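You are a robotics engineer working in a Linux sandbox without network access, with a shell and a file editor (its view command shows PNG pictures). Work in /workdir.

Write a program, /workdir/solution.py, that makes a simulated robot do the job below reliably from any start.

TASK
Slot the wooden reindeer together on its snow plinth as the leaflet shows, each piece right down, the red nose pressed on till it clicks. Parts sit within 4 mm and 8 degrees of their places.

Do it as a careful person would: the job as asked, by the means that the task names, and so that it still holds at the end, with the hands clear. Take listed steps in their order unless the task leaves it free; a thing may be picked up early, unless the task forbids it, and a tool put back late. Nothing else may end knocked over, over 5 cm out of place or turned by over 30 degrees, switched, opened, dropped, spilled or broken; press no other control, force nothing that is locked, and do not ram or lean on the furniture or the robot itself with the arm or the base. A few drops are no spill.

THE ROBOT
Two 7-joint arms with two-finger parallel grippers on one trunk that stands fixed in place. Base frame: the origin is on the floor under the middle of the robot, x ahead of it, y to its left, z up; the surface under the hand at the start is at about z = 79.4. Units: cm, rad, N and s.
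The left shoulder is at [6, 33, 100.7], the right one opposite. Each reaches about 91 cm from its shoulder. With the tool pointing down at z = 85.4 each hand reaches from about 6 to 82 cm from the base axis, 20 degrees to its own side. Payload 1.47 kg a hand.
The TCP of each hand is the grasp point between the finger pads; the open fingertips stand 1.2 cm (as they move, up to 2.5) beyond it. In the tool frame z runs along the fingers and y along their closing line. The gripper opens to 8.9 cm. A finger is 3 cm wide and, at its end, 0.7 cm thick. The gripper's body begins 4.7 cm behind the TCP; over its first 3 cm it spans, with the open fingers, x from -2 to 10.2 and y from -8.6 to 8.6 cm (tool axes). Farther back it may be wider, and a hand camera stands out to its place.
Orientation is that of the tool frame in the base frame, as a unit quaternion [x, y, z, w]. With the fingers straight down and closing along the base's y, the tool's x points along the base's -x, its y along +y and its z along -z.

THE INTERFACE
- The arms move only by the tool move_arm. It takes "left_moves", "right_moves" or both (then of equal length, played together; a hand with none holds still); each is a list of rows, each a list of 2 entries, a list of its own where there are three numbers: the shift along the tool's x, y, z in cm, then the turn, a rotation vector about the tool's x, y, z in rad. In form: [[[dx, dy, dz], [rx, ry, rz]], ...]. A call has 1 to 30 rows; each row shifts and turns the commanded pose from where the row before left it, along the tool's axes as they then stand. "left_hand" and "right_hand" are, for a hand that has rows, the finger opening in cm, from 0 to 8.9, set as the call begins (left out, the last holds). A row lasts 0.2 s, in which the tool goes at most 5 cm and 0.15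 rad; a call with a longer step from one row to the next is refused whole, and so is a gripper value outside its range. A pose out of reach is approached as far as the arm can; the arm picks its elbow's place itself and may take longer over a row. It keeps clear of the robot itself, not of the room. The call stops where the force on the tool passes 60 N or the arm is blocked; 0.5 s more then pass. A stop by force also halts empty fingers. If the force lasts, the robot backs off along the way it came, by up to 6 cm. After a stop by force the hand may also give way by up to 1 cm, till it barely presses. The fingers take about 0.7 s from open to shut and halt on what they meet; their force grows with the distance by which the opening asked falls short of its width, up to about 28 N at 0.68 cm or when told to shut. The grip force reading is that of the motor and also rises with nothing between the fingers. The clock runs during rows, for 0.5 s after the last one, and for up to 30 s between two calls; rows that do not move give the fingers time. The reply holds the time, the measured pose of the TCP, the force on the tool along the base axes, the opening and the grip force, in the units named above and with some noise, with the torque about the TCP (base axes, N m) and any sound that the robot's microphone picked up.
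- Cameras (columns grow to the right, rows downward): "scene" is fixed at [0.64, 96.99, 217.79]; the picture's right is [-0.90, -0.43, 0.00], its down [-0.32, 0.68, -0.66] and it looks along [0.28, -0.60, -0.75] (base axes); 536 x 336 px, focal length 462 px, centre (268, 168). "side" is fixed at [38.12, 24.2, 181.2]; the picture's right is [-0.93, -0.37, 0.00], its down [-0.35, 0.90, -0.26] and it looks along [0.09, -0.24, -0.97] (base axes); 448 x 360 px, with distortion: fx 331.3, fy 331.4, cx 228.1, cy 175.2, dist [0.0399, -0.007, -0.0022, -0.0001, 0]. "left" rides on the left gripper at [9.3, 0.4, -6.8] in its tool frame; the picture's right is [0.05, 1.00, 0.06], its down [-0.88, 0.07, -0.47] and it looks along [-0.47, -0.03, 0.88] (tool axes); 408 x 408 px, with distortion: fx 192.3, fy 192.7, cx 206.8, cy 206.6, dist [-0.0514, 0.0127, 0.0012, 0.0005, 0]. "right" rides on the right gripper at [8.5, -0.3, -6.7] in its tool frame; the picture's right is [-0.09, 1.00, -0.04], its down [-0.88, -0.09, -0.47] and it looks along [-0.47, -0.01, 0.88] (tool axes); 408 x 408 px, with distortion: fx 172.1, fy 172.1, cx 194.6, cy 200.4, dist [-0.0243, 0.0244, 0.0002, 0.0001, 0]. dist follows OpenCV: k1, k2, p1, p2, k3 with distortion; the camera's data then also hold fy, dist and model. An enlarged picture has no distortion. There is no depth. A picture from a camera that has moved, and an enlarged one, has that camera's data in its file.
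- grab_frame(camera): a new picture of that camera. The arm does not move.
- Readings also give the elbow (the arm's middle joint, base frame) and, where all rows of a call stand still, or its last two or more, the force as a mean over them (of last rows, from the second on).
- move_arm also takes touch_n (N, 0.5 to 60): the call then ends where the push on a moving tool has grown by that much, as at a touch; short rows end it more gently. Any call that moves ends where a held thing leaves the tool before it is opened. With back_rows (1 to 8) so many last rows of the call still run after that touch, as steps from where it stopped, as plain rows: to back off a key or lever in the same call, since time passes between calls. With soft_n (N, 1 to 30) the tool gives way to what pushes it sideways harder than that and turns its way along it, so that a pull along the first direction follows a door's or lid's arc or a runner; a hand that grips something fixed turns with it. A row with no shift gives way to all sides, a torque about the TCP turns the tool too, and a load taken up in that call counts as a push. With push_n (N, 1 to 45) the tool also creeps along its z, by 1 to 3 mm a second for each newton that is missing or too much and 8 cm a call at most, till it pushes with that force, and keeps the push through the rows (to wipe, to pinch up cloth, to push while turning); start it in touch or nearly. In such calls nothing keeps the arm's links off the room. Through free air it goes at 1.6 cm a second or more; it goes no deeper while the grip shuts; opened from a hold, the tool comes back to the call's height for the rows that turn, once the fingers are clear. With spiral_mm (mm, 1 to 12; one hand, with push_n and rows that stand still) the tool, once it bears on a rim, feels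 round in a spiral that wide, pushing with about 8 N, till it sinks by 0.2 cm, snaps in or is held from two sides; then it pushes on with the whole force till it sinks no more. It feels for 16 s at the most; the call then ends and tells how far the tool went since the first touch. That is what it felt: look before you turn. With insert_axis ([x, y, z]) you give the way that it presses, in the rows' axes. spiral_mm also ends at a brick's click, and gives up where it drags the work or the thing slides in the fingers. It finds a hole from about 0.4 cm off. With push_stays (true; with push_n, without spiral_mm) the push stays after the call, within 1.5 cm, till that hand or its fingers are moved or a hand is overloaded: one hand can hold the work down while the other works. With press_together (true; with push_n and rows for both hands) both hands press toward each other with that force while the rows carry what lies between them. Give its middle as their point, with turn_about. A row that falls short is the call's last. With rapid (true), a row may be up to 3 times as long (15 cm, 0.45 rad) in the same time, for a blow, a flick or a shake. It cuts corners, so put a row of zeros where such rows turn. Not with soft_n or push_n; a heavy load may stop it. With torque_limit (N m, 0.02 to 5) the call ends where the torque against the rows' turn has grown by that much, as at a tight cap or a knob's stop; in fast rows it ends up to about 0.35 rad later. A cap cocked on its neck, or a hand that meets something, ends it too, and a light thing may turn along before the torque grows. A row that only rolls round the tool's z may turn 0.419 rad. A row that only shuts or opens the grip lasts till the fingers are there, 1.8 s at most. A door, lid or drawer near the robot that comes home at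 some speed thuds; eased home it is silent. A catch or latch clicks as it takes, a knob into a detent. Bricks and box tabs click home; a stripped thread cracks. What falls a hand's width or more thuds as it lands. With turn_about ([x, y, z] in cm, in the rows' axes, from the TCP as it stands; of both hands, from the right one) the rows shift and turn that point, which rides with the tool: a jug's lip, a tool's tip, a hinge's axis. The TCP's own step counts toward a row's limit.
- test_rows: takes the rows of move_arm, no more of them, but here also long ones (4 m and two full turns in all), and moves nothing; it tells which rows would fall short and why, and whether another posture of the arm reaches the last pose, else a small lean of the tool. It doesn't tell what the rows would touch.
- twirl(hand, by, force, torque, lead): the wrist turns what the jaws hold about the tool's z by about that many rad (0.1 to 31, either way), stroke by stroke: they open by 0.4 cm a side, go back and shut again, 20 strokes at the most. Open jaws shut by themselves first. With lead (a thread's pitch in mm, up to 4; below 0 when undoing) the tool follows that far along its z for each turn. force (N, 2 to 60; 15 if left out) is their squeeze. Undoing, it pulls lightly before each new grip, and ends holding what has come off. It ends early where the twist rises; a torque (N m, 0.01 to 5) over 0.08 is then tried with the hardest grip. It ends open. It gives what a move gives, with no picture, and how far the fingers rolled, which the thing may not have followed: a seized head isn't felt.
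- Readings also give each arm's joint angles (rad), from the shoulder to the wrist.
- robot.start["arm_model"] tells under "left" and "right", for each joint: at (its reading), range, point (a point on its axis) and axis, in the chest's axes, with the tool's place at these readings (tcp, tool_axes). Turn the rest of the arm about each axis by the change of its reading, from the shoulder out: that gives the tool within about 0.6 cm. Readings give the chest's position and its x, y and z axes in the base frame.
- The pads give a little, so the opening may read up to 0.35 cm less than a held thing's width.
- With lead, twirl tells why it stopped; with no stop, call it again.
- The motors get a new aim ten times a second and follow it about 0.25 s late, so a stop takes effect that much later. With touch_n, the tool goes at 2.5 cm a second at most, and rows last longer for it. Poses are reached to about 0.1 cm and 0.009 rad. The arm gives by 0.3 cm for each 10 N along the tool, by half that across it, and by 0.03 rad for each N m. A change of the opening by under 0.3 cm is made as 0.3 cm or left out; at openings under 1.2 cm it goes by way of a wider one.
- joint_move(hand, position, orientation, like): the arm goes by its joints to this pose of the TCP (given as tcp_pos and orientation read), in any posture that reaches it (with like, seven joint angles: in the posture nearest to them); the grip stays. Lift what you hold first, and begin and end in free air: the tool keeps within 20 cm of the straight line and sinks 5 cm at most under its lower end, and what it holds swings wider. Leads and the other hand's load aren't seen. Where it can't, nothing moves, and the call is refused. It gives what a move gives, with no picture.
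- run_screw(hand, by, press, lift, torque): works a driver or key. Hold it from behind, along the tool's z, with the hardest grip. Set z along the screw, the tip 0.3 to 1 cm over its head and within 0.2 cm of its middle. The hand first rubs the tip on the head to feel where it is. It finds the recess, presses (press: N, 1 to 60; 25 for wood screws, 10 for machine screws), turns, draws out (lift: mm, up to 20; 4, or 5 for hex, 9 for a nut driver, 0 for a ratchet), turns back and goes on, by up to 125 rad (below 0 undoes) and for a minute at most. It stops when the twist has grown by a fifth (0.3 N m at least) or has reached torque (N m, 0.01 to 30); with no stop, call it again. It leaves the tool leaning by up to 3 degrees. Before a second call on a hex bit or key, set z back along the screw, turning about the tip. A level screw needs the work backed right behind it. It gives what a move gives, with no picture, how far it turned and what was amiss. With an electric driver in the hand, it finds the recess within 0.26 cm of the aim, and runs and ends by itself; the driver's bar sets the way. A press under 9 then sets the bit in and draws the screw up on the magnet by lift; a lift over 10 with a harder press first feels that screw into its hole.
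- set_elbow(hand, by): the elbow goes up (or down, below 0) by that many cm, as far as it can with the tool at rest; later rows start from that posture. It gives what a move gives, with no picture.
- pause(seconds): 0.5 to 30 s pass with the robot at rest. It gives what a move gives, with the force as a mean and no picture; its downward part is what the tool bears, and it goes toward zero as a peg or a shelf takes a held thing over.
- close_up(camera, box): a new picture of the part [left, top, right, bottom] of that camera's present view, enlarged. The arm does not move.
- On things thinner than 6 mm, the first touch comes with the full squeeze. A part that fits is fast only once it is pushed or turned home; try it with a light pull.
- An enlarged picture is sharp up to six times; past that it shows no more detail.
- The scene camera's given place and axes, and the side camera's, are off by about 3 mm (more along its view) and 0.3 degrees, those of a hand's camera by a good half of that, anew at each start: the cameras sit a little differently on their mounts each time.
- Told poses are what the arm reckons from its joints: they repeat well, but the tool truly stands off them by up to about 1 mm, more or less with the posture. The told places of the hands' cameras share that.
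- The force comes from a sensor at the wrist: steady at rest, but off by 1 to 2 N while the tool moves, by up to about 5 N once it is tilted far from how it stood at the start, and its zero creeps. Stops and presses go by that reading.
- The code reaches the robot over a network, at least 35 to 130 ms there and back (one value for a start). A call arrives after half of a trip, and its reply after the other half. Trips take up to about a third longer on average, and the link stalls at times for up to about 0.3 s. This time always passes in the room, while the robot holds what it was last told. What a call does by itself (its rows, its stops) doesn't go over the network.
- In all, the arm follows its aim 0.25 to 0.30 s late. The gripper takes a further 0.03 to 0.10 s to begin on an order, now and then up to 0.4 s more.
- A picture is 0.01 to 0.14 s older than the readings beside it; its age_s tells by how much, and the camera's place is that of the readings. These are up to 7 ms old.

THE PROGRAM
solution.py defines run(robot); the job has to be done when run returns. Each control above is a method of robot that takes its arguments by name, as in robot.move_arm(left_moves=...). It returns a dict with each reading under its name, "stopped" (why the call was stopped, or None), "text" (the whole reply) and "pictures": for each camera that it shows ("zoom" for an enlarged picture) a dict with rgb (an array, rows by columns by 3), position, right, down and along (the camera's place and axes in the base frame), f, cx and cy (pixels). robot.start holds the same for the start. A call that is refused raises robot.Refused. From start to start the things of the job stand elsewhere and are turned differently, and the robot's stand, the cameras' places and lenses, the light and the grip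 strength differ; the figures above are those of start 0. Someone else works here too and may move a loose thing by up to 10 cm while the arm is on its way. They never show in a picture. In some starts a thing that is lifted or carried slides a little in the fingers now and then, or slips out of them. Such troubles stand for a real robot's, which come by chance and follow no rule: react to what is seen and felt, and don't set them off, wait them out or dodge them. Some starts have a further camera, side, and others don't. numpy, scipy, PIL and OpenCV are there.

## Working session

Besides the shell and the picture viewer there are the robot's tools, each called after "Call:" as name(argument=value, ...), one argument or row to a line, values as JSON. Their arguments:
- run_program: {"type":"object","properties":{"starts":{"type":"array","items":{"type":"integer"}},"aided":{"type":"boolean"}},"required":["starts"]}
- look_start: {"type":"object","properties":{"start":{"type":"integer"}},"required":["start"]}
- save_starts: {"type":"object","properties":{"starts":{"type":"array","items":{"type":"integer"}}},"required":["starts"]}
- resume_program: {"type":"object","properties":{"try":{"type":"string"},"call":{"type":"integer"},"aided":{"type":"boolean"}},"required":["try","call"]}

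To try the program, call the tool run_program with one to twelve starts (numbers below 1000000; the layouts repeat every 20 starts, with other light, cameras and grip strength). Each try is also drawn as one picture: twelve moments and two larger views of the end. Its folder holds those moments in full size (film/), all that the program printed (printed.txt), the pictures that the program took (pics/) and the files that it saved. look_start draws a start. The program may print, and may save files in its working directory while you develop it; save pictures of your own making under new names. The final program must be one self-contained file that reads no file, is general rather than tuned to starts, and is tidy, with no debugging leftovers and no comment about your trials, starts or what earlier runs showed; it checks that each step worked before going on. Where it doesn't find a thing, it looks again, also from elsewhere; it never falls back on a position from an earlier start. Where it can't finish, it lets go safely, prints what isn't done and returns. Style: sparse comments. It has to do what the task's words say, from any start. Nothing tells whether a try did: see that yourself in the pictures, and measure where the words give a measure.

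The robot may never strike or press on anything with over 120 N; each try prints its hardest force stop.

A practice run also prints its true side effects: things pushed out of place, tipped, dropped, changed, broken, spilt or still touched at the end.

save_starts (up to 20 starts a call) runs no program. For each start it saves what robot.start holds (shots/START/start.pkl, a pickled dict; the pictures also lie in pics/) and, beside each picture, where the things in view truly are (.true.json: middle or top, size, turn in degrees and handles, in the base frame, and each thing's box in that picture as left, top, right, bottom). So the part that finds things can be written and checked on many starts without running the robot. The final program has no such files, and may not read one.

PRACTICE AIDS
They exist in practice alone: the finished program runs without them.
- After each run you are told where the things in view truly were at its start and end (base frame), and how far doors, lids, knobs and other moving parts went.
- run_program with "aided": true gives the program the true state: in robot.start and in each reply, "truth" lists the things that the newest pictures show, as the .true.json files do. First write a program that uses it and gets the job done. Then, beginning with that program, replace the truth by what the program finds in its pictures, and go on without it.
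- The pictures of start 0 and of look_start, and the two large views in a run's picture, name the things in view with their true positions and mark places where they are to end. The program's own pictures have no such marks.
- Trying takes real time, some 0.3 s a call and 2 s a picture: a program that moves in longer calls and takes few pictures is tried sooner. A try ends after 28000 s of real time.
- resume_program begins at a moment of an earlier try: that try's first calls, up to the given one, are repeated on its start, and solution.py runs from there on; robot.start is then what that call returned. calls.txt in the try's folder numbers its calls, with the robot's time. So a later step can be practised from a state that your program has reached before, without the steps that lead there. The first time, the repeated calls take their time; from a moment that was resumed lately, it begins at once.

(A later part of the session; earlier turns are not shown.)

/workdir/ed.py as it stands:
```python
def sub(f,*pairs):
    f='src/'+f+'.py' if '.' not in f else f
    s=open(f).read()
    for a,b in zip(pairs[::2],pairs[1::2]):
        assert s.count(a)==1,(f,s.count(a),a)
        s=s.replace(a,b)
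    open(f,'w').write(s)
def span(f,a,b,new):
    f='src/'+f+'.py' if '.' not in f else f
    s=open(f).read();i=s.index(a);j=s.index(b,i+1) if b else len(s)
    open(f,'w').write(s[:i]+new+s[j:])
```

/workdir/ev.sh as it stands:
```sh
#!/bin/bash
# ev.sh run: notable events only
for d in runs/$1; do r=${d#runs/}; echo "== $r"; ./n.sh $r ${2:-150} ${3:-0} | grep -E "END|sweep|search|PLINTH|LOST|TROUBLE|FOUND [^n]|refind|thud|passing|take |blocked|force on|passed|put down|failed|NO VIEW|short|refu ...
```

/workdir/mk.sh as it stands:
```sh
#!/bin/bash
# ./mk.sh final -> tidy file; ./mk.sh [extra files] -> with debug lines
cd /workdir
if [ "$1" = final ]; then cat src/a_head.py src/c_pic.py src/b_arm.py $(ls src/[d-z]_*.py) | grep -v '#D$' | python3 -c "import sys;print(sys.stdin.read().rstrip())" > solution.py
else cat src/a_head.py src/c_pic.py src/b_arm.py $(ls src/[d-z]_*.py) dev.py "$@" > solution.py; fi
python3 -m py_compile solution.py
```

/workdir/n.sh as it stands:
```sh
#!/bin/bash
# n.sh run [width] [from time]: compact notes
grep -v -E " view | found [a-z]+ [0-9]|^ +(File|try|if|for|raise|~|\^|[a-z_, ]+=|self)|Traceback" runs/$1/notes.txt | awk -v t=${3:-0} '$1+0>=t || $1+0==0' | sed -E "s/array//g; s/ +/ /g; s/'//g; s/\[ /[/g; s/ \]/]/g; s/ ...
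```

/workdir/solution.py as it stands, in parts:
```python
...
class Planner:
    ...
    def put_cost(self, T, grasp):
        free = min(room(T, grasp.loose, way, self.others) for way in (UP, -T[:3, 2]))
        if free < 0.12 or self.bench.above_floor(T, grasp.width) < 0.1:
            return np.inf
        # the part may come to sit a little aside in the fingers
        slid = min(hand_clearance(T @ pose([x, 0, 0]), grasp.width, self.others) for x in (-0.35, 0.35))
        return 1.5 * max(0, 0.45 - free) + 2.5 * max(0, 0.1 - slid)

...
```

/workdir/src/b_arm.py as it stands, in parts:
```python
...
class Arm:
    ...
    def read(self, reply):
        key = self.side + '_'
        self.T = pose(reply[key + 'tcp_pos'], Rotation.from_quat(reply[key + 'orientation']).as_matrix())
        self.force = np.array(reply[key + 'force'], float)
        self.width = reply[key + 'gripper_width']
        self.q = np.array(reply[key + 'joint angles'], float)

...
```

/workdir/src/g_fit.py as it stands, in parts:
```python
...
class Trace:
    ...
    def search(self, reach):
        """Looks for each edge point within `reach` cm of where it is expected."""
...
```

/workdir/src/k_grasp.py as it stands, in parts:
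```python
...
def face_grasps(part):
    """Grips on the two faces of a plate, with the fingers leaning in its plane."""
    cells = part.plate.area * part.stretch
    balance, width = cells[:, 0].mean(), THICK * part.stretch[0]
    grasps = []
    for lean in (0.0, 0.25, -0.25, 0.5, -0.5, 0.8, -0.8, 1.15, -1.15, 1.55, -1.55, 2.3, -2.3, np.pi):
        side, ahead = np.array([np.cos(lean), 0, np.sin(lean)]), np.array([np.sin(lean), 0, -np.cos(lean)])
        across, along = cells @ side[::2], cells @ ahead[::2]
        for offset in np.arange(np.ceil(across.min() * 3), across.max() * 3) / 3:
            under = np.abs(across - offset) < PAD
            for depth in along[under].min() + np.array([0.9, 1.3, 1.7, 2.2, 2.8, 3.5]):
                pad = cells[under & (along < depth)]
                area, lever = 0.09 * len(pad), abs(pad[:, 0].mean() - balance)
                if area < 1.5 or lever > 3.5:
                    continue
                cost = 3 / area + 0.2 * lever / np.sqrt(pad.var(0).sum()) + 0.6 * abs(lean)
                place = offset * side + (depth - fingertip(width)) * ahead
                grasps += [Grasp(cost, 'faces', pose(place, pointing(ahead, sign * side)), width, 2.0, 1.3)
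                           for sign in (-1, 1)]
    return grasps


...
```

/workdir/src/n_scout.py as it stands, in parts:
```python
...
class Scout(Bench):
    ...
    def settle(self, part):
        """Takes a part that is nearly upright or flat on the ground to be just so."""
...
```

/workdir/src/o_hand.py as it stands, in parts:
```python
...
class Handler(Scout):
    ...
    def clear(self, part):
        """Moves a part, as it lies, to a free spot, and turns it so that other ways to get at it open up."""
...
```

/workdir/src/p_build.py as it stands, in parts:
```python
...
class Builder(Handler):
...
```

Call:
run_program(
  starts=[426,451,456],
  aided=true,
)

```text
start 426: the program ran to its end; ended at 696 s after 457 calls; force stops 0; side effects: none; picture: runs/064_start426/film.png
truly, at the start (base frame, cm): pair of legs middle [71.6, 18.0, 71.6], turned -17.0 degrees; pair of legs middle [66.9, 10.4, 71.6], turned 175.0 degrees; reindeer rib middle [65.3, 23.7, 68.8], turned 55.0 degrees; reindeer rib middle [59.0, 14.8, 68.8], turned 55.0 degrees; red saddle middle [55.1, 24.2, 69.1], turned 55.0 degrees; white tail middle [30.3, -7.0, 68.7], turned 62.0 degrees; pair of ears middle [26.7, -17.1, 67.7], turned 66.0 degrees; pair of antlers middle [35.2, -17.6, 70.6], turned 55.0 degrees; reindeer body middle [44.4, -24.0, 71.5], turned -124.0 degrees; red nose middle [31.2, -1.4, 66.9], turned 3.0 degrees; reindeer leaflet middle [65.4, -20.4, 77.6], turned -124.0 degrees; snow plinth middle [52.0, -1.5, 66.9], turned -125.0 degrees; reindeer board middle [48.1, 0.1, 66.3], turned -125.0 degrees; beeswax candle middle [44.0, -50.5, 70.2], turned -172.0 degrees
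truly, at the end (base frame, cm): pair of legs middle [54.9, 2.3, 72.1], turned -35.0 degrees; pair of legs middle [49.4, -5.5, 72.1], turned 145.0 degrees; reindeer rib middle [53.5, 0.3, 76.9], turned 145.0 degrees; reindeer rib middle [50.8, -3.5, 76.9], turned -35.0 degrees; red saddle middle [55.1, 24.2, 69.1], turned 55.0 degrees; white tail middle [30.3, -7.0, 68.7], turned 62.0 degrees; pair of ears middle [26.7, -17.1, 67.7], turned 66.0 degrees; pair of antlers middle [35.2, -17.6, 70.6], turned 55.0 degrees; reindeer body middle [50.6, -3.8, 79.3], turned -125.0 degrees; red nose middle [45.1, -11.7, 84.3], turned 4.0 degrees; beeswax candle middle [44.0, -50.5, 70.2], turned -172.0 degrees; brass candle cup middle [37.1, -49.7, 67.7], turned -179.0 degrees; brass candle cup middle [38.2, -56.2, 67.7], turned -128.0 degrees; beeswax candle middle [44.4, -60.2, 70.2], turned -95.0 degrees; beeswax candle middle [49.6, -59.1, 70.2], turned -141.0 degrees; brass candle cup middle [22.9, -57.4, 67.7], turned -105.0 degrees
Trying again: the front rib did not go in.
The reindeer is built.

start 451: the program ran to its end; ended at 640 s after 471 calls; force stops 0; side effects: none; picture: runs/064_start451/film.png
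truly, at the start (base frame, cm): pair of legs middle [49.7, 26.4, 80.4], turned 163.0 degrees; pair of legs middle [51.9, 13.3, 80.4], turned -138.0 degrees; reindeer rib middle [41.9, 23.4, 77.7], turned 97.0 degrees; reindeer rib middle [45.1, 11.5, 77.7], turned 105.0 degrees; red saddle middle [32.4, 18.0, 78.0], turned 103.0 degrees; white tail middle [38.0, -20.1, 77.6], turned 97.0 degrees; pair of ears middle [40.6, -30.3, 76.7], turned 105.0 degrees; pair of antlers middle [45.9, -27.6, 79.4], turned 97.0 degrees; reindeer body middle [54.5, -24.0, 80.3], turned -86.0 degrees; red nose middle [34.8, -15.4, 75.9], turned 178.0 degrees; snow plinth middle [48.9, -3.5, 75.9], turned -83.0 degrees; reindeer board middle [45.0, -4.9, 75.3], turned -83.0 degrees; reindeer leaflet middle [77.2, -2.5, 86.7], turned -95.0 degrees
truly, at the end (base frame, cm): pair of legs middle [48.5, 1.1, 80.9], turned -173.0 degrees; pair of legs middle [49.6, -8.1, 80.9], turned -173.0 degrees; reindeer rib middle [48.8, -1.2, 85.5], turned -172.0 degrees; reindeer rib middle [49.3, -5.8, 85.5], turned -173.0 degrees; red saddle middle [32.5, 17.9, 78.0], turned 103.0 degrees; white tail middle [38.0, -20.1, 77.6], turned 97.0 degrees; pair of ears middle [40.7, -30.3, 76.7], turned 105.0 degrees; pair of antlers middle [46.0, -27.6, 79.4], turned 97.0 degrees; reindeer body middle [49.4, -6.1, 87.8], turned -83.0 degrees; red nose middle [50.5, -15.4, 92.6], turned 176.0 degrees; brass candle cup middle [64.2, -53.5, 76.6], turned -34.0 degrees; reindeer board middle [45.1, -4.9, 75.3], turned -83.0 degrees; snow plinth middle [49.0, -3.5, 75.9], turned -83.0 degrees
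Trying again: the front rib did not go in.
The reindeer is built.

start 456: the program ran to its end; ended at 596 s after 438 calls; force stops 0; side effects: none; picture: runs/064_start456/film.png
truly, at the start (base frame, cm): pair of legs middle [68.4, 24.3, 83.3], turned -11.0 degrees; pair of legs middle [65.7, 12.7, 83.3], turned -146.0 degrees; reindeer rib middle [57.1, 27.6, 80.1], turned 73.0 degrees; reindeer rib middle [56.0, 14.7, 80.1], turned 78.0 degrees; red saddle middle [49.2, 21.7, 80.4], turned 77.0 degrees; white tail middle [37.6, -19.6, 80.0], turned 78.0 degrees; pair of ears middle [34.6, -33.9, 78.9], turned 78.0 degrees; pair of antlers middle [45.5, -29.8, 82.1], turned 78.0 degrees; reindeer body middle [54.7, -32.0, 83.2], turned -101.0 degrees; red nose middle [43.6, -4.3, 78.0], turned 49.0 degrees; reindeer board middle [51.2, -5.5, 77.3], turned -102.0 degrees; snow plinth middle [56.0, -5.5, 78.0], turned -102.0 degrees
truly, at the end (base frame, cm): pair of legs middle [57.1, -0.2, 83.9], turned -12.0 degrees; pair of legs middle [54.9, -10.8, 83.9], turned 168.0 degrees; reindeer rib middle [56.5, -2.8, 89.4], turned -11.0 degrees; reindeer rib middle [55.4, -8.1, 89.4], turned 168.0 degrees; red saddle middle [49.2, 21.7, 80.4], turned 77.0 degrees; white tail middle [37.6, -19.6, 80.0], turned 78.0 degrees; pair of ears middle [34.6, -33.9, 78.9], turned 78.0 degrees; pair of antlers middle [45.5, -29.8, 82.1], turned 78.0 degrees; reindeer body middle [55.4, -8.5, 92.1], turned -102.0 degrees; red nose middle [53.1, -19.2, 97.9], turned 50.0 degrees; brass candle cup middle [59.9, -58.2, 78.7], turned -87.0 degrees; brass candle cup middle [56.2, -64.7, 78.7], turned -65.0 degrees; reindeer board middle [51.2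, -5.5, 77.3], turned -102.0 degrees; snow plinth middle [56.0, -5.5, 78.0], turned -102.0 degrees
Trying again: the hind rib did not go in.
The reindeer is built.
```

```bash
cd /workdir && for r in 426 451 456; do echo == $r; ./n.sh 064_start$r 110 | sed -n '/ was /,$p' | grep -E " was |pick|down |RISEN|SEATED .*rib|TROUBLE|take " | awk '{printf "%s | ", $0} END{print ""}' | sed -E 's/ down (\[[^]]*\]) \[[^]]*\]/ down \1/g'; done
```

```text
== 426
 351.6 was 2.14 |  351.6 pick rib left faces 1.45 tip [1.58 0 1.65] [. 1. .] [-.25 0 -.97] z [.14 .2 -.97] |  382.0 down [.02 2.44 .01] |  383.8 RISEN .03 |  403.4 down [.06 2.44 .] |  405.2 RISEN .04 |  421.4 down [.1 2.46 .] |  423.3 RISEN .03 |  440.1 down [.04 2.4 .01] |  441.9 RISEN .03 |  456.6 down [.13 2.35 .02] |  458.4 RISEN .04 |  480.2 down [.05 2.34 .02] |  482.1 RISEN .03 |  497.6 down [.18 2.36 .] |  499.4 RISEN .02 |  513.4 down [.14 2.28 .] |  515.2 RISEN .03 |  524.4 TROUBLE the front rib did not go in |  524.4 put down rib [-. -. 1.] [.28 -.04 -.96] |  581.9 pick rib left faces 1.1 tip [1.97 0 .97] [. -1. -.] [-.25 0 -.97] z [.25 -.03 -.97] |  609.1 down [.06 .01 .] |  612.3 SEATED front rib .03 -.0 .97 |  637.8 was .0 |  637.8 pick rib left faces .94 tip [. 0 4.38] [. -1. .] [. 0 -1.] z [0 0 -1.] |  663.9 down [.09 -.05 .] |  667.1 SEATED hind rib .01 -.01 .36 |  682.6 SEATED front rib .06 -.03 .74 |  682.6 SEATED hind rib .02 -.01 .64 | 
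== 451
 336.8 was -1.92 |  336.8 pick rib left faces 1.32 tip [-1.58 0 2.12] [. -1. .] [.25 0 -.97] z [.06 -.24 -.97] |  365.9 down [.02 1.92 .01] |  367.7 RISEN .0 |  378.7 down [.07 1.93 .] |  380.5 RISEN .0 |  391.9 down [.05 1.92 .] |  393.7 RISEN .0 |  404.8 down [.13 1.97 .] |  406.6 RISEN .0 |  417.5 down [.07 1.93 .02] |  419.3 RISEN .0 |  430.3 down [.09 1.93 .01] |  432.1 RISEN .0 |  444.0 down [.06 1.88 .01] |  445.8 RISEN .0 |  457.5 down [.23 1.97 .] |  459.3 RISEN .0 |  461.8 TROUBLE the front rib did not go in |  461.8 put down rib [-. . 1.] [.26 -.03 -.97] |  522.1 pick rib right faces 1.47 tip [1.97 0 2.32] [. 1. .] [-.25 0 -.97] z [-.25 .03 -.97] |  547.8 down [.04 .04 .01] |  551.0 SEATED front rib .03 .0 .54 |  580.8 was .06 |  580.8 pick rib left faces 1.35 tip [1.58 0 4.28] [. -1. -.] [-.25 0 -.97] z [-.03 .25 -.97] |  609.5 down [.01 .01 .01] |  612.6 SEATED hind rib .02 .0 .44 |  626.5 SEATED front rib .04 -.01 .94 |  626.5 SEATED hind rib .03 -.01 .87 | 
== 456
 314.9 was -2.26 |  314.9 pick rib left faces 1.44 tip [-1.58 0 2.12] [. 1. .] [.25 0 -.97] z [-.05 -.24 -.97] |  355.7 down [.07 2.47 .01] |  357.5 RISEN .93 |  362.9 SEATED front rib .01 .02 1.19 |  376.4 was -2.33 |  376.4 pick rib left faces .85 tip [-1.72 0 2.26] [. 1. .] [. 0 -1.] z [0 0 -1.] |  401.7 down [.04 2.63 .] |  403.5 RISEN .0 |  412.6 down [.08 2.63 .01] |  414.4 RISEN .0 |  424.5 down [.1 2.56 .01] |  426.3 RISEN .0 |  436.1 down [.09 2.6 .01] |  437.9 RISEN .0 |  447.7 down [.07 2.61 .02] |  449.5 RISEN .0 |  460.7 down [.04 2.6 .02] |  462.5 RISEN .0 |  472.0 down [.06 2.64 .] |  473.8 RISEN .0 |  482.8 down [.14 2.6 .] |  484.6 RISEN .0 |  486.7 TROUBLE the hind rib did not go in |  486.7 put down rib [. -. 1.] [.01 0  -1.] |  536.3 pick rib left faces .85 tip [-2.33 0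 2.26] [. 1. .] [. 0 -1.] z [0 0 -1.] |  563.7 down [.02 -.01 .] |  566.9 SEATED hind rib .03 .0 .73 |  582.3 SEATED front rib .05 -.0 .37 |  582.3 SEATED hind rib .02 -.01 .49 | 
```

```bash
cd /workdir && python3 - <<'E'
import glob,re,collections
import numpy as np
N=collections.Counter();S=collections.Counter();slides=[]
for f in sorted(glob.glob('runs/0[3-6]*/notes.txt')):
    txt=open(f).read()
    if 'DROP' in txt: continue
    kind=None
    for l in txt.split('\n'):
        m=re.search(r' pick (\w+) \w+ (\w+) ([\d.]+) tip \[(.*?)\] \[(.*?)\] \[(.*?)\]',l)
        if m:
            tip=[float(x) for x in m[4].split()]
            kind=(m[1],m[2],'top' if abs(tip[0])<1 else 'side');N[kind]+=1;first=True
        if kind and 'LOST' in l and 'slipped' in l: S[kind]+=1;kind=None
        m=re.search(r'piece (\w+) #\d+ ([\d.]+) \[(.*?)\]',l)
        if m and kind and m[1]==kind[0] and first:
            v=np.array([float(x) for x in m[3].split()]);first=False
            if np.linalg.norm(v[:3])>0.45: slides.append((f[5:17],kind[0],kind[2],v[0],v[2],v[4]))
for k in sorted(N): print(k,N[k],S[k])
for s in slides: print(*s)
E
```

```text
('antlers', 'edges', 'side') 2 0
('antlers', 'edges', 'top') 1 0
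('antlers', 'faces', 'side') 38 2
('antlers', 'faces', 'top') 46 1
('body', 'faces', 'side') 85 2
('body', 'faces', 'top') 5 0
('ears', 'edges', 'top') 1 0
('ears', 'faces', 'side') 91 0
('ears', 'faces', 'top') 1 0
('legs', 'edges', 'side') 1 0
('legs', 'edges', 'top') 2 0
('legs', 'faces', 'side') 2 0
('legs', 'faces', 'top') 187 7
('nose', 'ball', 'side') 3 1
('nose', 'ball', 'top') 161 9
('rib', 'edges', 'side') 2 0
('rib', 'edges', 'top') 8 1
('rib', 'faces', 'side') 170 9
('rib', 'faces', 'top') 1 0
('saddle', 'edges', 'top') 1 0
('saddle', 'faces', 'side') 31 1
('saddle', 'faces', 'top') 50 2
('tail', 'edges', 'top') 2 0
('tail', 'faces', 'top') 78 1
034_start12/ antlers side 0.41 -0.35 -3.45
034_start34/ nose top -0.01 0.79 0.0
036_start0/n legs top 0.28 -0.39 -1.01
036_start0/n legs top -0.03 -0.56 -0.03
036_start1/n body side -0.05 -2.2 1.03
036_start1/n rib side -0.99 -1.05 23.83
036_start125 rib side -0.39 -0.35 5.21
036_start126 body side -0.03 -1.65 -0.05
036_start20/ body side -0.12 -0.67 0.13
036_start20/ antlers side 0.41 -0.25 -3.64
037_start125 legs top 0.08 -1.14 -0.54
037_start125 legs top -0.65 -1.95 1.03
037_start125 legs top -0.09 -0.62 -0.05
037_start125 rib side -0.95 -1.37 18.15
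038_start125 rib side -0.31 -2.29 -0.02
038_start137 body side 0.65 -0.64 -4.21
039_start135 nose top 0.52 -0.65 -0.0
039_start135 nose top 0.14 -0.33 -0.0
039_start136 legs top 0.11 -0.68 0.14
039_start136 legs top 0.2 -0.91 -1.3
039_start139 legs top 0.05 -1.7 -0.59
039_start139 ears side -0.33 -1.55 0.21
040_start145 tail top 0.21 -1.96 0.03
040_start149 legs top 0.3 -1.69 -0.42
041_start150 saddle top -0.0 -0.64 0.19
041_start154 legs top 0.05 -0.5 -0.09
041_start156 body side -0.01 -0.74 -0.67
042_start158 rib side 1.05 -2.24 -4.13
042_start164 antlers top -0.11 -1.24 0.28
042_start166 legs top 0.06 -1.82 -0.07
042_start172 rib side 0.38 -0.4 -6.64
049_start210 legs top -0.08 -0.69 0.13
049_start213 antlers top 0.06 -1.3 -0.37
049_start217 saddle side 1.99 -1.31 -29.99
```

```bash
cd /workdir && python3 - <<'E'
from ed import *
sub('k_grasp','''            for depth in along[under].min() + np.array([0.9, 1.3, 1.7, 2.2, 2.8, 3.5]):
                pad''','''            for bite in (0.9, 1.3, 1.7, 2.2, 2.8, 3.5):
                depth = along[under].min() + bite
                pad''',
'''+ 0.6 * abs(lean)
                place = offset''','''+ 0.6 * abs(lean) + 0.2 * max(0, 2.2 - bite)
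                place = offset''')
E
cat x_roll2.py; cat > x_clear.py <<'E'

_fetch = Builder.fetch
SEEN = set()
def fetch(self, step):
    if step.name in ('nose', 'hind rib', 'ears') and step not in SEEN:
        SEEN.add(step)
        part = [p for p in self.loose if p.kind == step.kind][0]
        self.settle(part)
        self.clear(part)
    return _fetch(self, step)
Builder.fetch = fetch
E
./mk.sh x_clear.py
```

```text
def _run(robot):
    b = Builder(robot); b.survey()
    nose = next(p for p in b.parts if p.kind == 'nose')
    for _ in range(4):
        try:
            if nose.T is None: b.search('nose')
            b.stand_nose(nose, True); note('STOOD', off(nose))
        except Trouble as t: print(t); b.free_hands()
    for arm in b.arms: b.park(arm)
```

Call:
run_program(
  starts=[426,458,463],
  aided=true,
)

```text
start 426: the program ran to its end; ended at 867 s after 547 calls; force stops 0; side effects: none; picture: runs/065_start426/film.png
truly, at the start (base frame, cm): pair of legs middle [71.6, 18.0, 71.6], turned -17.0 degrees; pair of legs middle [66.9, 10.4, 71.6], turned 175.0 degrees; reindeer rib middle [65.3, 23.7, 68.8], turned 55.0 degrees; reindeer rib middle [59.0, 14.8, 68.8], turned 55.0 degrees; red saddle middle [55.1, 24.2, 69.1], turned 55.0 degrees; white tail middle [30.3, -7.0, 68.7], turned 62.0 degrees; pair of ears middle [26.7, -17.1, 67.7], turned 66.0 degrees; pair of antlers middle [35.2, -17.6, 70.6], turned 55.0 degrees; reindeer body middle [44.4, -24.0, 71.5], turned -124.0 degrees; red nose middle [31.2, -1.4, 66.9], turned 3.0 degrees; reindeer leaflet middle [65.4, -20.4, 77.6], turned -124.0 degrees; snow plinth middle [52.0, -1.5, 66.9], turned -125.0 degrees; reindeer board middle [48.1, 0.1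, 66.3], turned -125.0 degrees; beeswax candle middle [44.0, -50.5, 70.2], turned -172.0 degrees
truly, at the end (base frame, cm): pair of legs middle [54.9, 2.3, 72.1], turned -35.0 degrees; pair of legs middle [49.4, -5.5, 72.1], turned 145.0 degrees; reindeer rib middle [53.5, 0.3, 76.9], turned 145.0 degrees; reindeer rib middle [50.8, -3.6, 76.9], turned -35.0 degrees; red saddle middle [52.1, -1.6, 77.2], turned -35.0 degrees; white tail middle [55.9, 3.8, 78.8], turned 145.0 degrees; pair of ears middle [48.4, -6.9, 84.0], turned 145.0 degrees; pair of antlers middle [47.3, -8.7, 86.7], turned -35.0 degrees; reindeer body middle [50.6, -3.8, 79.3], turned -125.0 degrees; red nose middle [45.1, -11.7, 84.3], turned 34.0 degrees; beeswax candle middle [44.0, -50.5, 70.2], turned -172.0 degrees; brass candle cup middle [37.1, -49.7, 67.7], turned -179.0 degrees; brass candle cup middle [38.2, -56.2, 67.7], turned -128.0 degrees; beeswax candle middle [44.4, -60.2, 70.2], turned -95.0 degrees; beeswax candle middle [49.6, -59.1, 70.2], turned -141.0 degrees; brass candle cup middle [22.9, -57.4, 67.7], turned -105.0 degrees
Trying again: the body slipped out of the fingers.
The reindeer is built.

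start 458: the program ran to its end; ended at 801 s after 520 calls; force stops 0; side effects: none; picture: runs/065_start458/film.png
truly, at the start (base frame, cm): pair of legs middle [68.7, 22.8, 76.8], turned 1.0 degrees; pair of legs middle [65.6, 11.3, 76.8], turned -175.0 degrees; reindeer rib middle [61.2, 23.3, 74.0], turned 77.0 degrees; reindeer rib middle [57.1, 12.4, 74.0], turned 77.0 degrees; red saddle middle [49.8, 19.9, 74.3], turned 77.0 degrees; white tail middle [39.9, -18.2, 73.9], turned 77.0 degrees; pair of ears middle [36.9, -31.0, 73.0], turned 77.0 degrees; pair of antlers middle [46.8, -27.5, 75.8], turned 77.0 degrees; reindeer body middle [56.3, -30.1, 76.8], turned -103.0 degrees; red nose middle [43.2, -11.3, 72.2], turned 76.0 degrees; reindeer board middle [52.4, -5.7, 71.6], turned -103.0 degrees; snow plinth middle [56.7, -5.8, 72.2], turned -103.0 degrees; reindeer leaflet middle [78.7, -16.6, 83.1], turned -100.0 degrees
truly, at the end (base frame, cm): pair of legs middle [58.0, -1.1, 77.4], turned -13.0 degrees; pair of legs middle [55.7, -10.6, 77.4], turned 167.0 degrees; reindeer rib middle [57.4, -3.5, 82.2], turned 167.0 degrees; reindeer rib middle [56.3, -8.3, 82.2], turned -13.0 degrees; red saddle middle [56.8, -5.9, 82.5], turned -13.0 degrees; white tail middle [58.4, 0.7, 84.0], turned -13.0 degrees; pair of ears middle [55.3, -12.3, 89.3], turned 166.0 degrees; pair of antlers middle [54.8, -14.4, 91.9], turned 167.0 degrees; reindeer body middle [56.2, -8.5, 84.6], turned -103.0 degrees; red nose middle [53.9, -18.2, 89.6], turned 112.0 degrees; brass candle cup middle [52.0, -55.7, 72.8], turned -126.0 degrees; brass candle cup middle [53.0, -62.7, 72.8], turned -101.0 degrees; brass candle cup middle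 [60.6, -56.2, 72.8], turned -77.0 degrees; beeswax candle middle [66.4, -54.1, 75.7], turned -150.0 degrees; reindeer board middle [52.4, -5.8, 71.6], turned -103.0 degrees; snow plinth middle [56.8, -5.8, 72.2], turned -103.0 degrees
The reindeer is built.

start 463: the program ran to its end; ended at 1024 s after 588 calls; force stops 0; side effects: none; picture: runs/065_start463/film.png
truly, at the start (base frame, cm): pair of legs middle [64.3, 23.5, 78.8], turned 93.0 degrees; pair of legs middle [64.6, 15.8, 78.8], turned 156.0 degrees; reindeer rib middle [55.6, 26.7, 76.1], turned 95.0 degrees; reindeer rib middle [54.2, 17.4, 76.1], turned 89.0 degrees; red saddle middle [47.9, 21.8, 76.4], turned 83.0 degrees; white tail middle [41.9, -17.5, 76.0], turned 83.0 degrees; pair of ears middle [41.9, -29.9, 75.1], turned 77.0 degrees; pair of antlers middle [49.9, -26.2, 77.9], turned 83.0 degrees; reindeer body middle [59.7, -27.7, 78.8], turned -97.0 degrees; red nose middle [36.8, -12.6, 73.5], turned 140.0 degrees; reindeer board middle [53.2, -3.7, 73.7], turned -97.0 degrees; snow plinth middle [57.6, -3.3, 74.3], turned -97.0 degrees
truly, at the end (base frame, cm): pair of legs middle [58.4, 1.5, 79.4], turned 173.0 degrees; pair of legs middle [57.1, -8.2, 79.4], turned 173.0 degrees; reindeer rib middle [57.4, -5.8, 84.1], turned 173.0 degrees; reindeer rib middle [58.0, -0.9, 84.1], turned -7.0 degrees; red saddle middle [57.7, -3.3, 84.4], turned -7.0 degrees; white tail middle [58.6, 3.4, 85.9], turned -7.0 degrees; pair of ears middle [17.2, -8.1, 4.9], turned 4.0 degrees; pair of antlers middle [49.9, -26.2, 77.9], turned 83.0 degrees; reindeer body middle [57.4, -6.1, 86.5], turned -97.0 degrees; red nose middle [56.1, -16.0, 91.4],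 turned 170.0 degrees; brass candle cup middle [61.0, -59.2, 75.1], turned -83.0 degrees
Trying again: the rib slipped out of the fingers.
Trying again: the ears slipped out of the fingers.
Not done: ears, antlers (the ears could not be found).
```

```bash
cd /workdir && ./ev.sh '065*' 130 | grep -v -E "search|sweep"; grep -h -E " pick " runs/065*/notes.txt | sed -E 's/ +/ /g; s/\[ /[/g' | awk '{printf "%s %s %s %s | ", $3,$6,$8,$10}'; echo; ./n.sh 065_start463 170 | grep -B12 "LOST ears"
```

```text
== 065_start426
 190.2 LOST body slipped out of the fingers [22.85 6.56 16.08]
 190.2 TROUBLE the body slipped out of the fingers
 207.3 FOUND body .75 [22.57 6.6 5.31] y [-.01 1. -.01] z [.01 .01 1.] true [.12 .08 .01] 0
 295.9 put down nose [. -. 1.] [. . -1.]
 512.4 put down rib [-. -. 1.] [. . -1.]
 539.5 FOUND rib .97 [-3.6 -11.3 2.64] y [-.49 .87 -.] z [0 0 1.] true [.08 -.01 .04] 0
 713.1 put down ears [. -. 1.] [.11 -.22 -.97]
 744.6 FOUND ears .98 [-3.73 -11.47 1.61] y [-.87 .49 -.01] z [-.01 .01 1.] true [.01 -.01 .11] 0
 866.6 END cpu 188 s 303 MB
== 065_start458
 232.8 put down nose [-. . 1.] [. . -1.]
 275.4 NO VIEW left
 453.7 put down rib [-. -. 1.] [. . -1.]
 482.7 FOUND rib .95 [-3.79 -11.56 2.65] y [-.6 .8 -.01] z [0 .01 1.] true [.02 -.06 -.07] 0
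 662.0 put down ears [-. . 1.] [. . -1.]
 688.5 FOUND ears .95 [-3.5 -11.61 1.57] y [-.61 .79 -.01] z [-.01 .01 1.] true [.01 -.03 -.15] 0
 800.5 END cpu 102 s 299 MB
== 065_start463
 243.9 put down nose [-. -. 1.] [. . -1.]
 277.1 NO VIEW left
 409.4 ! left move_arm [.8 -.1 -.1] heard: thud | row 20 left hand: the held thing left the tool; the commanded pose is now the me
 409.4 LOST rib slipped out of the fingers [-11.48 -5.96 23.83]
 409.4 TROUBLE the rib slipped out of the fingers
 438.1 FOUND rib .95 [-6.66 -8.21 .25] y [0 -.02 1.] z [.76 -.65 -.01] true [.01 -.11 .15] 90
 519.7 put down rib [-.09 -1.  .] [. . -1.]
 539.7 FOUND rib .92 [-3.48 -11.79 .31] y [.01 -.02 1.] z [1. .03 -.] true [.06 -.12 .21] 90
 539.7 passing 3.58 2
 572.1 take right tip [-2.12 0 1.58] [.25 0 -.97] [-3.78 -10.93 10.91] [-.07 -.71 -.7]
 726.8 put down ears [. -. 1.] [.11 -.22 -.97]
 731.6 ! right move_arm [-.2 -.4 1.1] heard: thud | row 13 right hand: the held thing left the tool; the commanded pose is now the
 731.6 LOST ears slipped out of the fingers [1.49 -12.03 14.41]
 731.6 TROUBLE the ears slipped out of the fingers
1002.1 TROUBLE the ears could not be found
1024.1 END cpu 328 s 301 MB
legs 0.28 [0. 7.31] | legs 0.28 [0. 7.31] | body 0.57 [2.57 2.05] | body 0.57 [2.57 2.05] | nose 0.0 [0. 0.19] | nose 0.0 [0. 0.19] | rib 1.45 [2.14 1.65] | rib 0.27 [0. 1.78] | rib 1.2 [0. 4.38] | saddle 1.14 [0. 4.94] | tail 0.64 [0. 2.53] | ears 1.24 [-1.71 1.3 | ears 1.28 [-2.67 0.87] | antlers 0.62 [0. 3.17] | legs 0.29 [0. 7.3] | legs 0.29 [0. 7.3] | body 0.59 [2. 2.53] | nose 0.0 [0. 0.19] | nose 0.0 [0. 0.19] | rib 1.46 [2.14 1.66] | rib 0.27 [0. 1.78] | rib 1.1 [1.97 0.98] | saddle 1.14 [0. 4.93] | tail 0.89 [-0.33 3.03] | ears 1.06 [1.33 1.37] | ears 1.14 [-2.33 0.87] | antlers 0.62 [0. 3.16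] | legs 0.29 [0. 7.15] | legs 0.29 [0. 7.15] | body 0.52 [2.33 2.73] | nose 0.54 [-0. 0.18] | nose 0.0 [0. 0.18] | rib 1.26 [-2.12 1.58] | rib 1.26 [-2.12 1.58] | rib 1.55 [-0.91 2.93] | rib 1.55 [0.39 2.18] | saddle 0.87 [0. 4.45] | tail 0.54 [0. 2.46] | ears 1.25 [1.7 1.25] | 
 707.7 ! right move_arm [-.5 -.7 2.] row 7 right hand: touch
 707.7 down [.13 -.1 .] [-.09 -.09 -.1 .11 .11 .18]
 710.9 support #104 [129 .93 156 .79] [[0  -.01 .01 .31 .07 -.12]] [-.01 .01 -.01]
 710.9 piece tail #105 .92 [.09 .08 .04 -.09 -.48 -.25] 0 [55 .87 111 .94] true [.05 -.02 .21] 0
 710.9 SEATED tail .02 -.06 .4
 710.9 pick ears right faces 1.25 tip [1.7 0 1.25] [. -1. -.] [-.25 0 -.97] z [-.05 -.24 -.97]
 720.0 confirm ears #106 .93 [87] [-.02 .03 -.01 -.01 -.08 .08]
 724.1 grip .57 .57 [-.2 -.2 1.] [-.01 .06 .02]
 725.6 lift [. 0 -.2]
 726.8 lift [.3 .2 -.4]
 726.8 put down ears [. -. 1.] [.11 -.22 -.97]
 731.6 ! right move_arm [-.2 -.4 1.1] heard: thud | row 13 right hand: the held thing left the tool; the commanded pose is now the measured one
 731.6 LOST ears slipped out of the fingers [1.49 -12.03 14.41]
```

```bash
cd /workdir && python3 - <<'E'
from ed import *
sub('o_hand','+ 2.5 * max(0, 0.1 - slid)','+ 1.5 * max(0, 0.1 - slid)')
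E
./mk.sh final && cp solution.py final_v4.py && wc solution.py && awk 'length>120{print FILENAME": "FNR": "length}' solution.py; grep -n -E "note\(|shot\(|NOW|#D|truth|open\(|keep\(|heard\(" solution.py; python3 -m pyflakes solution.py 2>&1 | head; python3 - <<'E'
import ast,builtins,re
s=open('/workdir/solution.py').read();t=ast.parse(s)
defs={n.name for n in ast.walk(t) if isinstance(n,(ast.FunctionDef,ast.ClassDef))}|{n.id for n in ast.walk(t) if isinstance(n,ast.Name) and isinstance(n.ctx,ast.Store)}|{n.arg for n in ast.walk(t) if isinstance(n,ast.arg)}|{(a.asname or a.name) for n in ast.walk(t) if isinstance(n,(ast.Import,ast.ImportFrom)) for a in n.names}|{n.name for n in ast.walk(t) if isinstance(n,ast.ExceptHandler)}
print('undefined',{n.id for n in ast.walk(t) if isinstance(n,ast.Name)}-defs-set(dir(builtins)))
print('unused',[d for d in defs if d and len(re.findall(r'\b%s\b'%d,s))<2])
E
```

```text
  2427  15087 122594 solution.py
python3.13: No module named pyflakes
undefined set()
unused []
```

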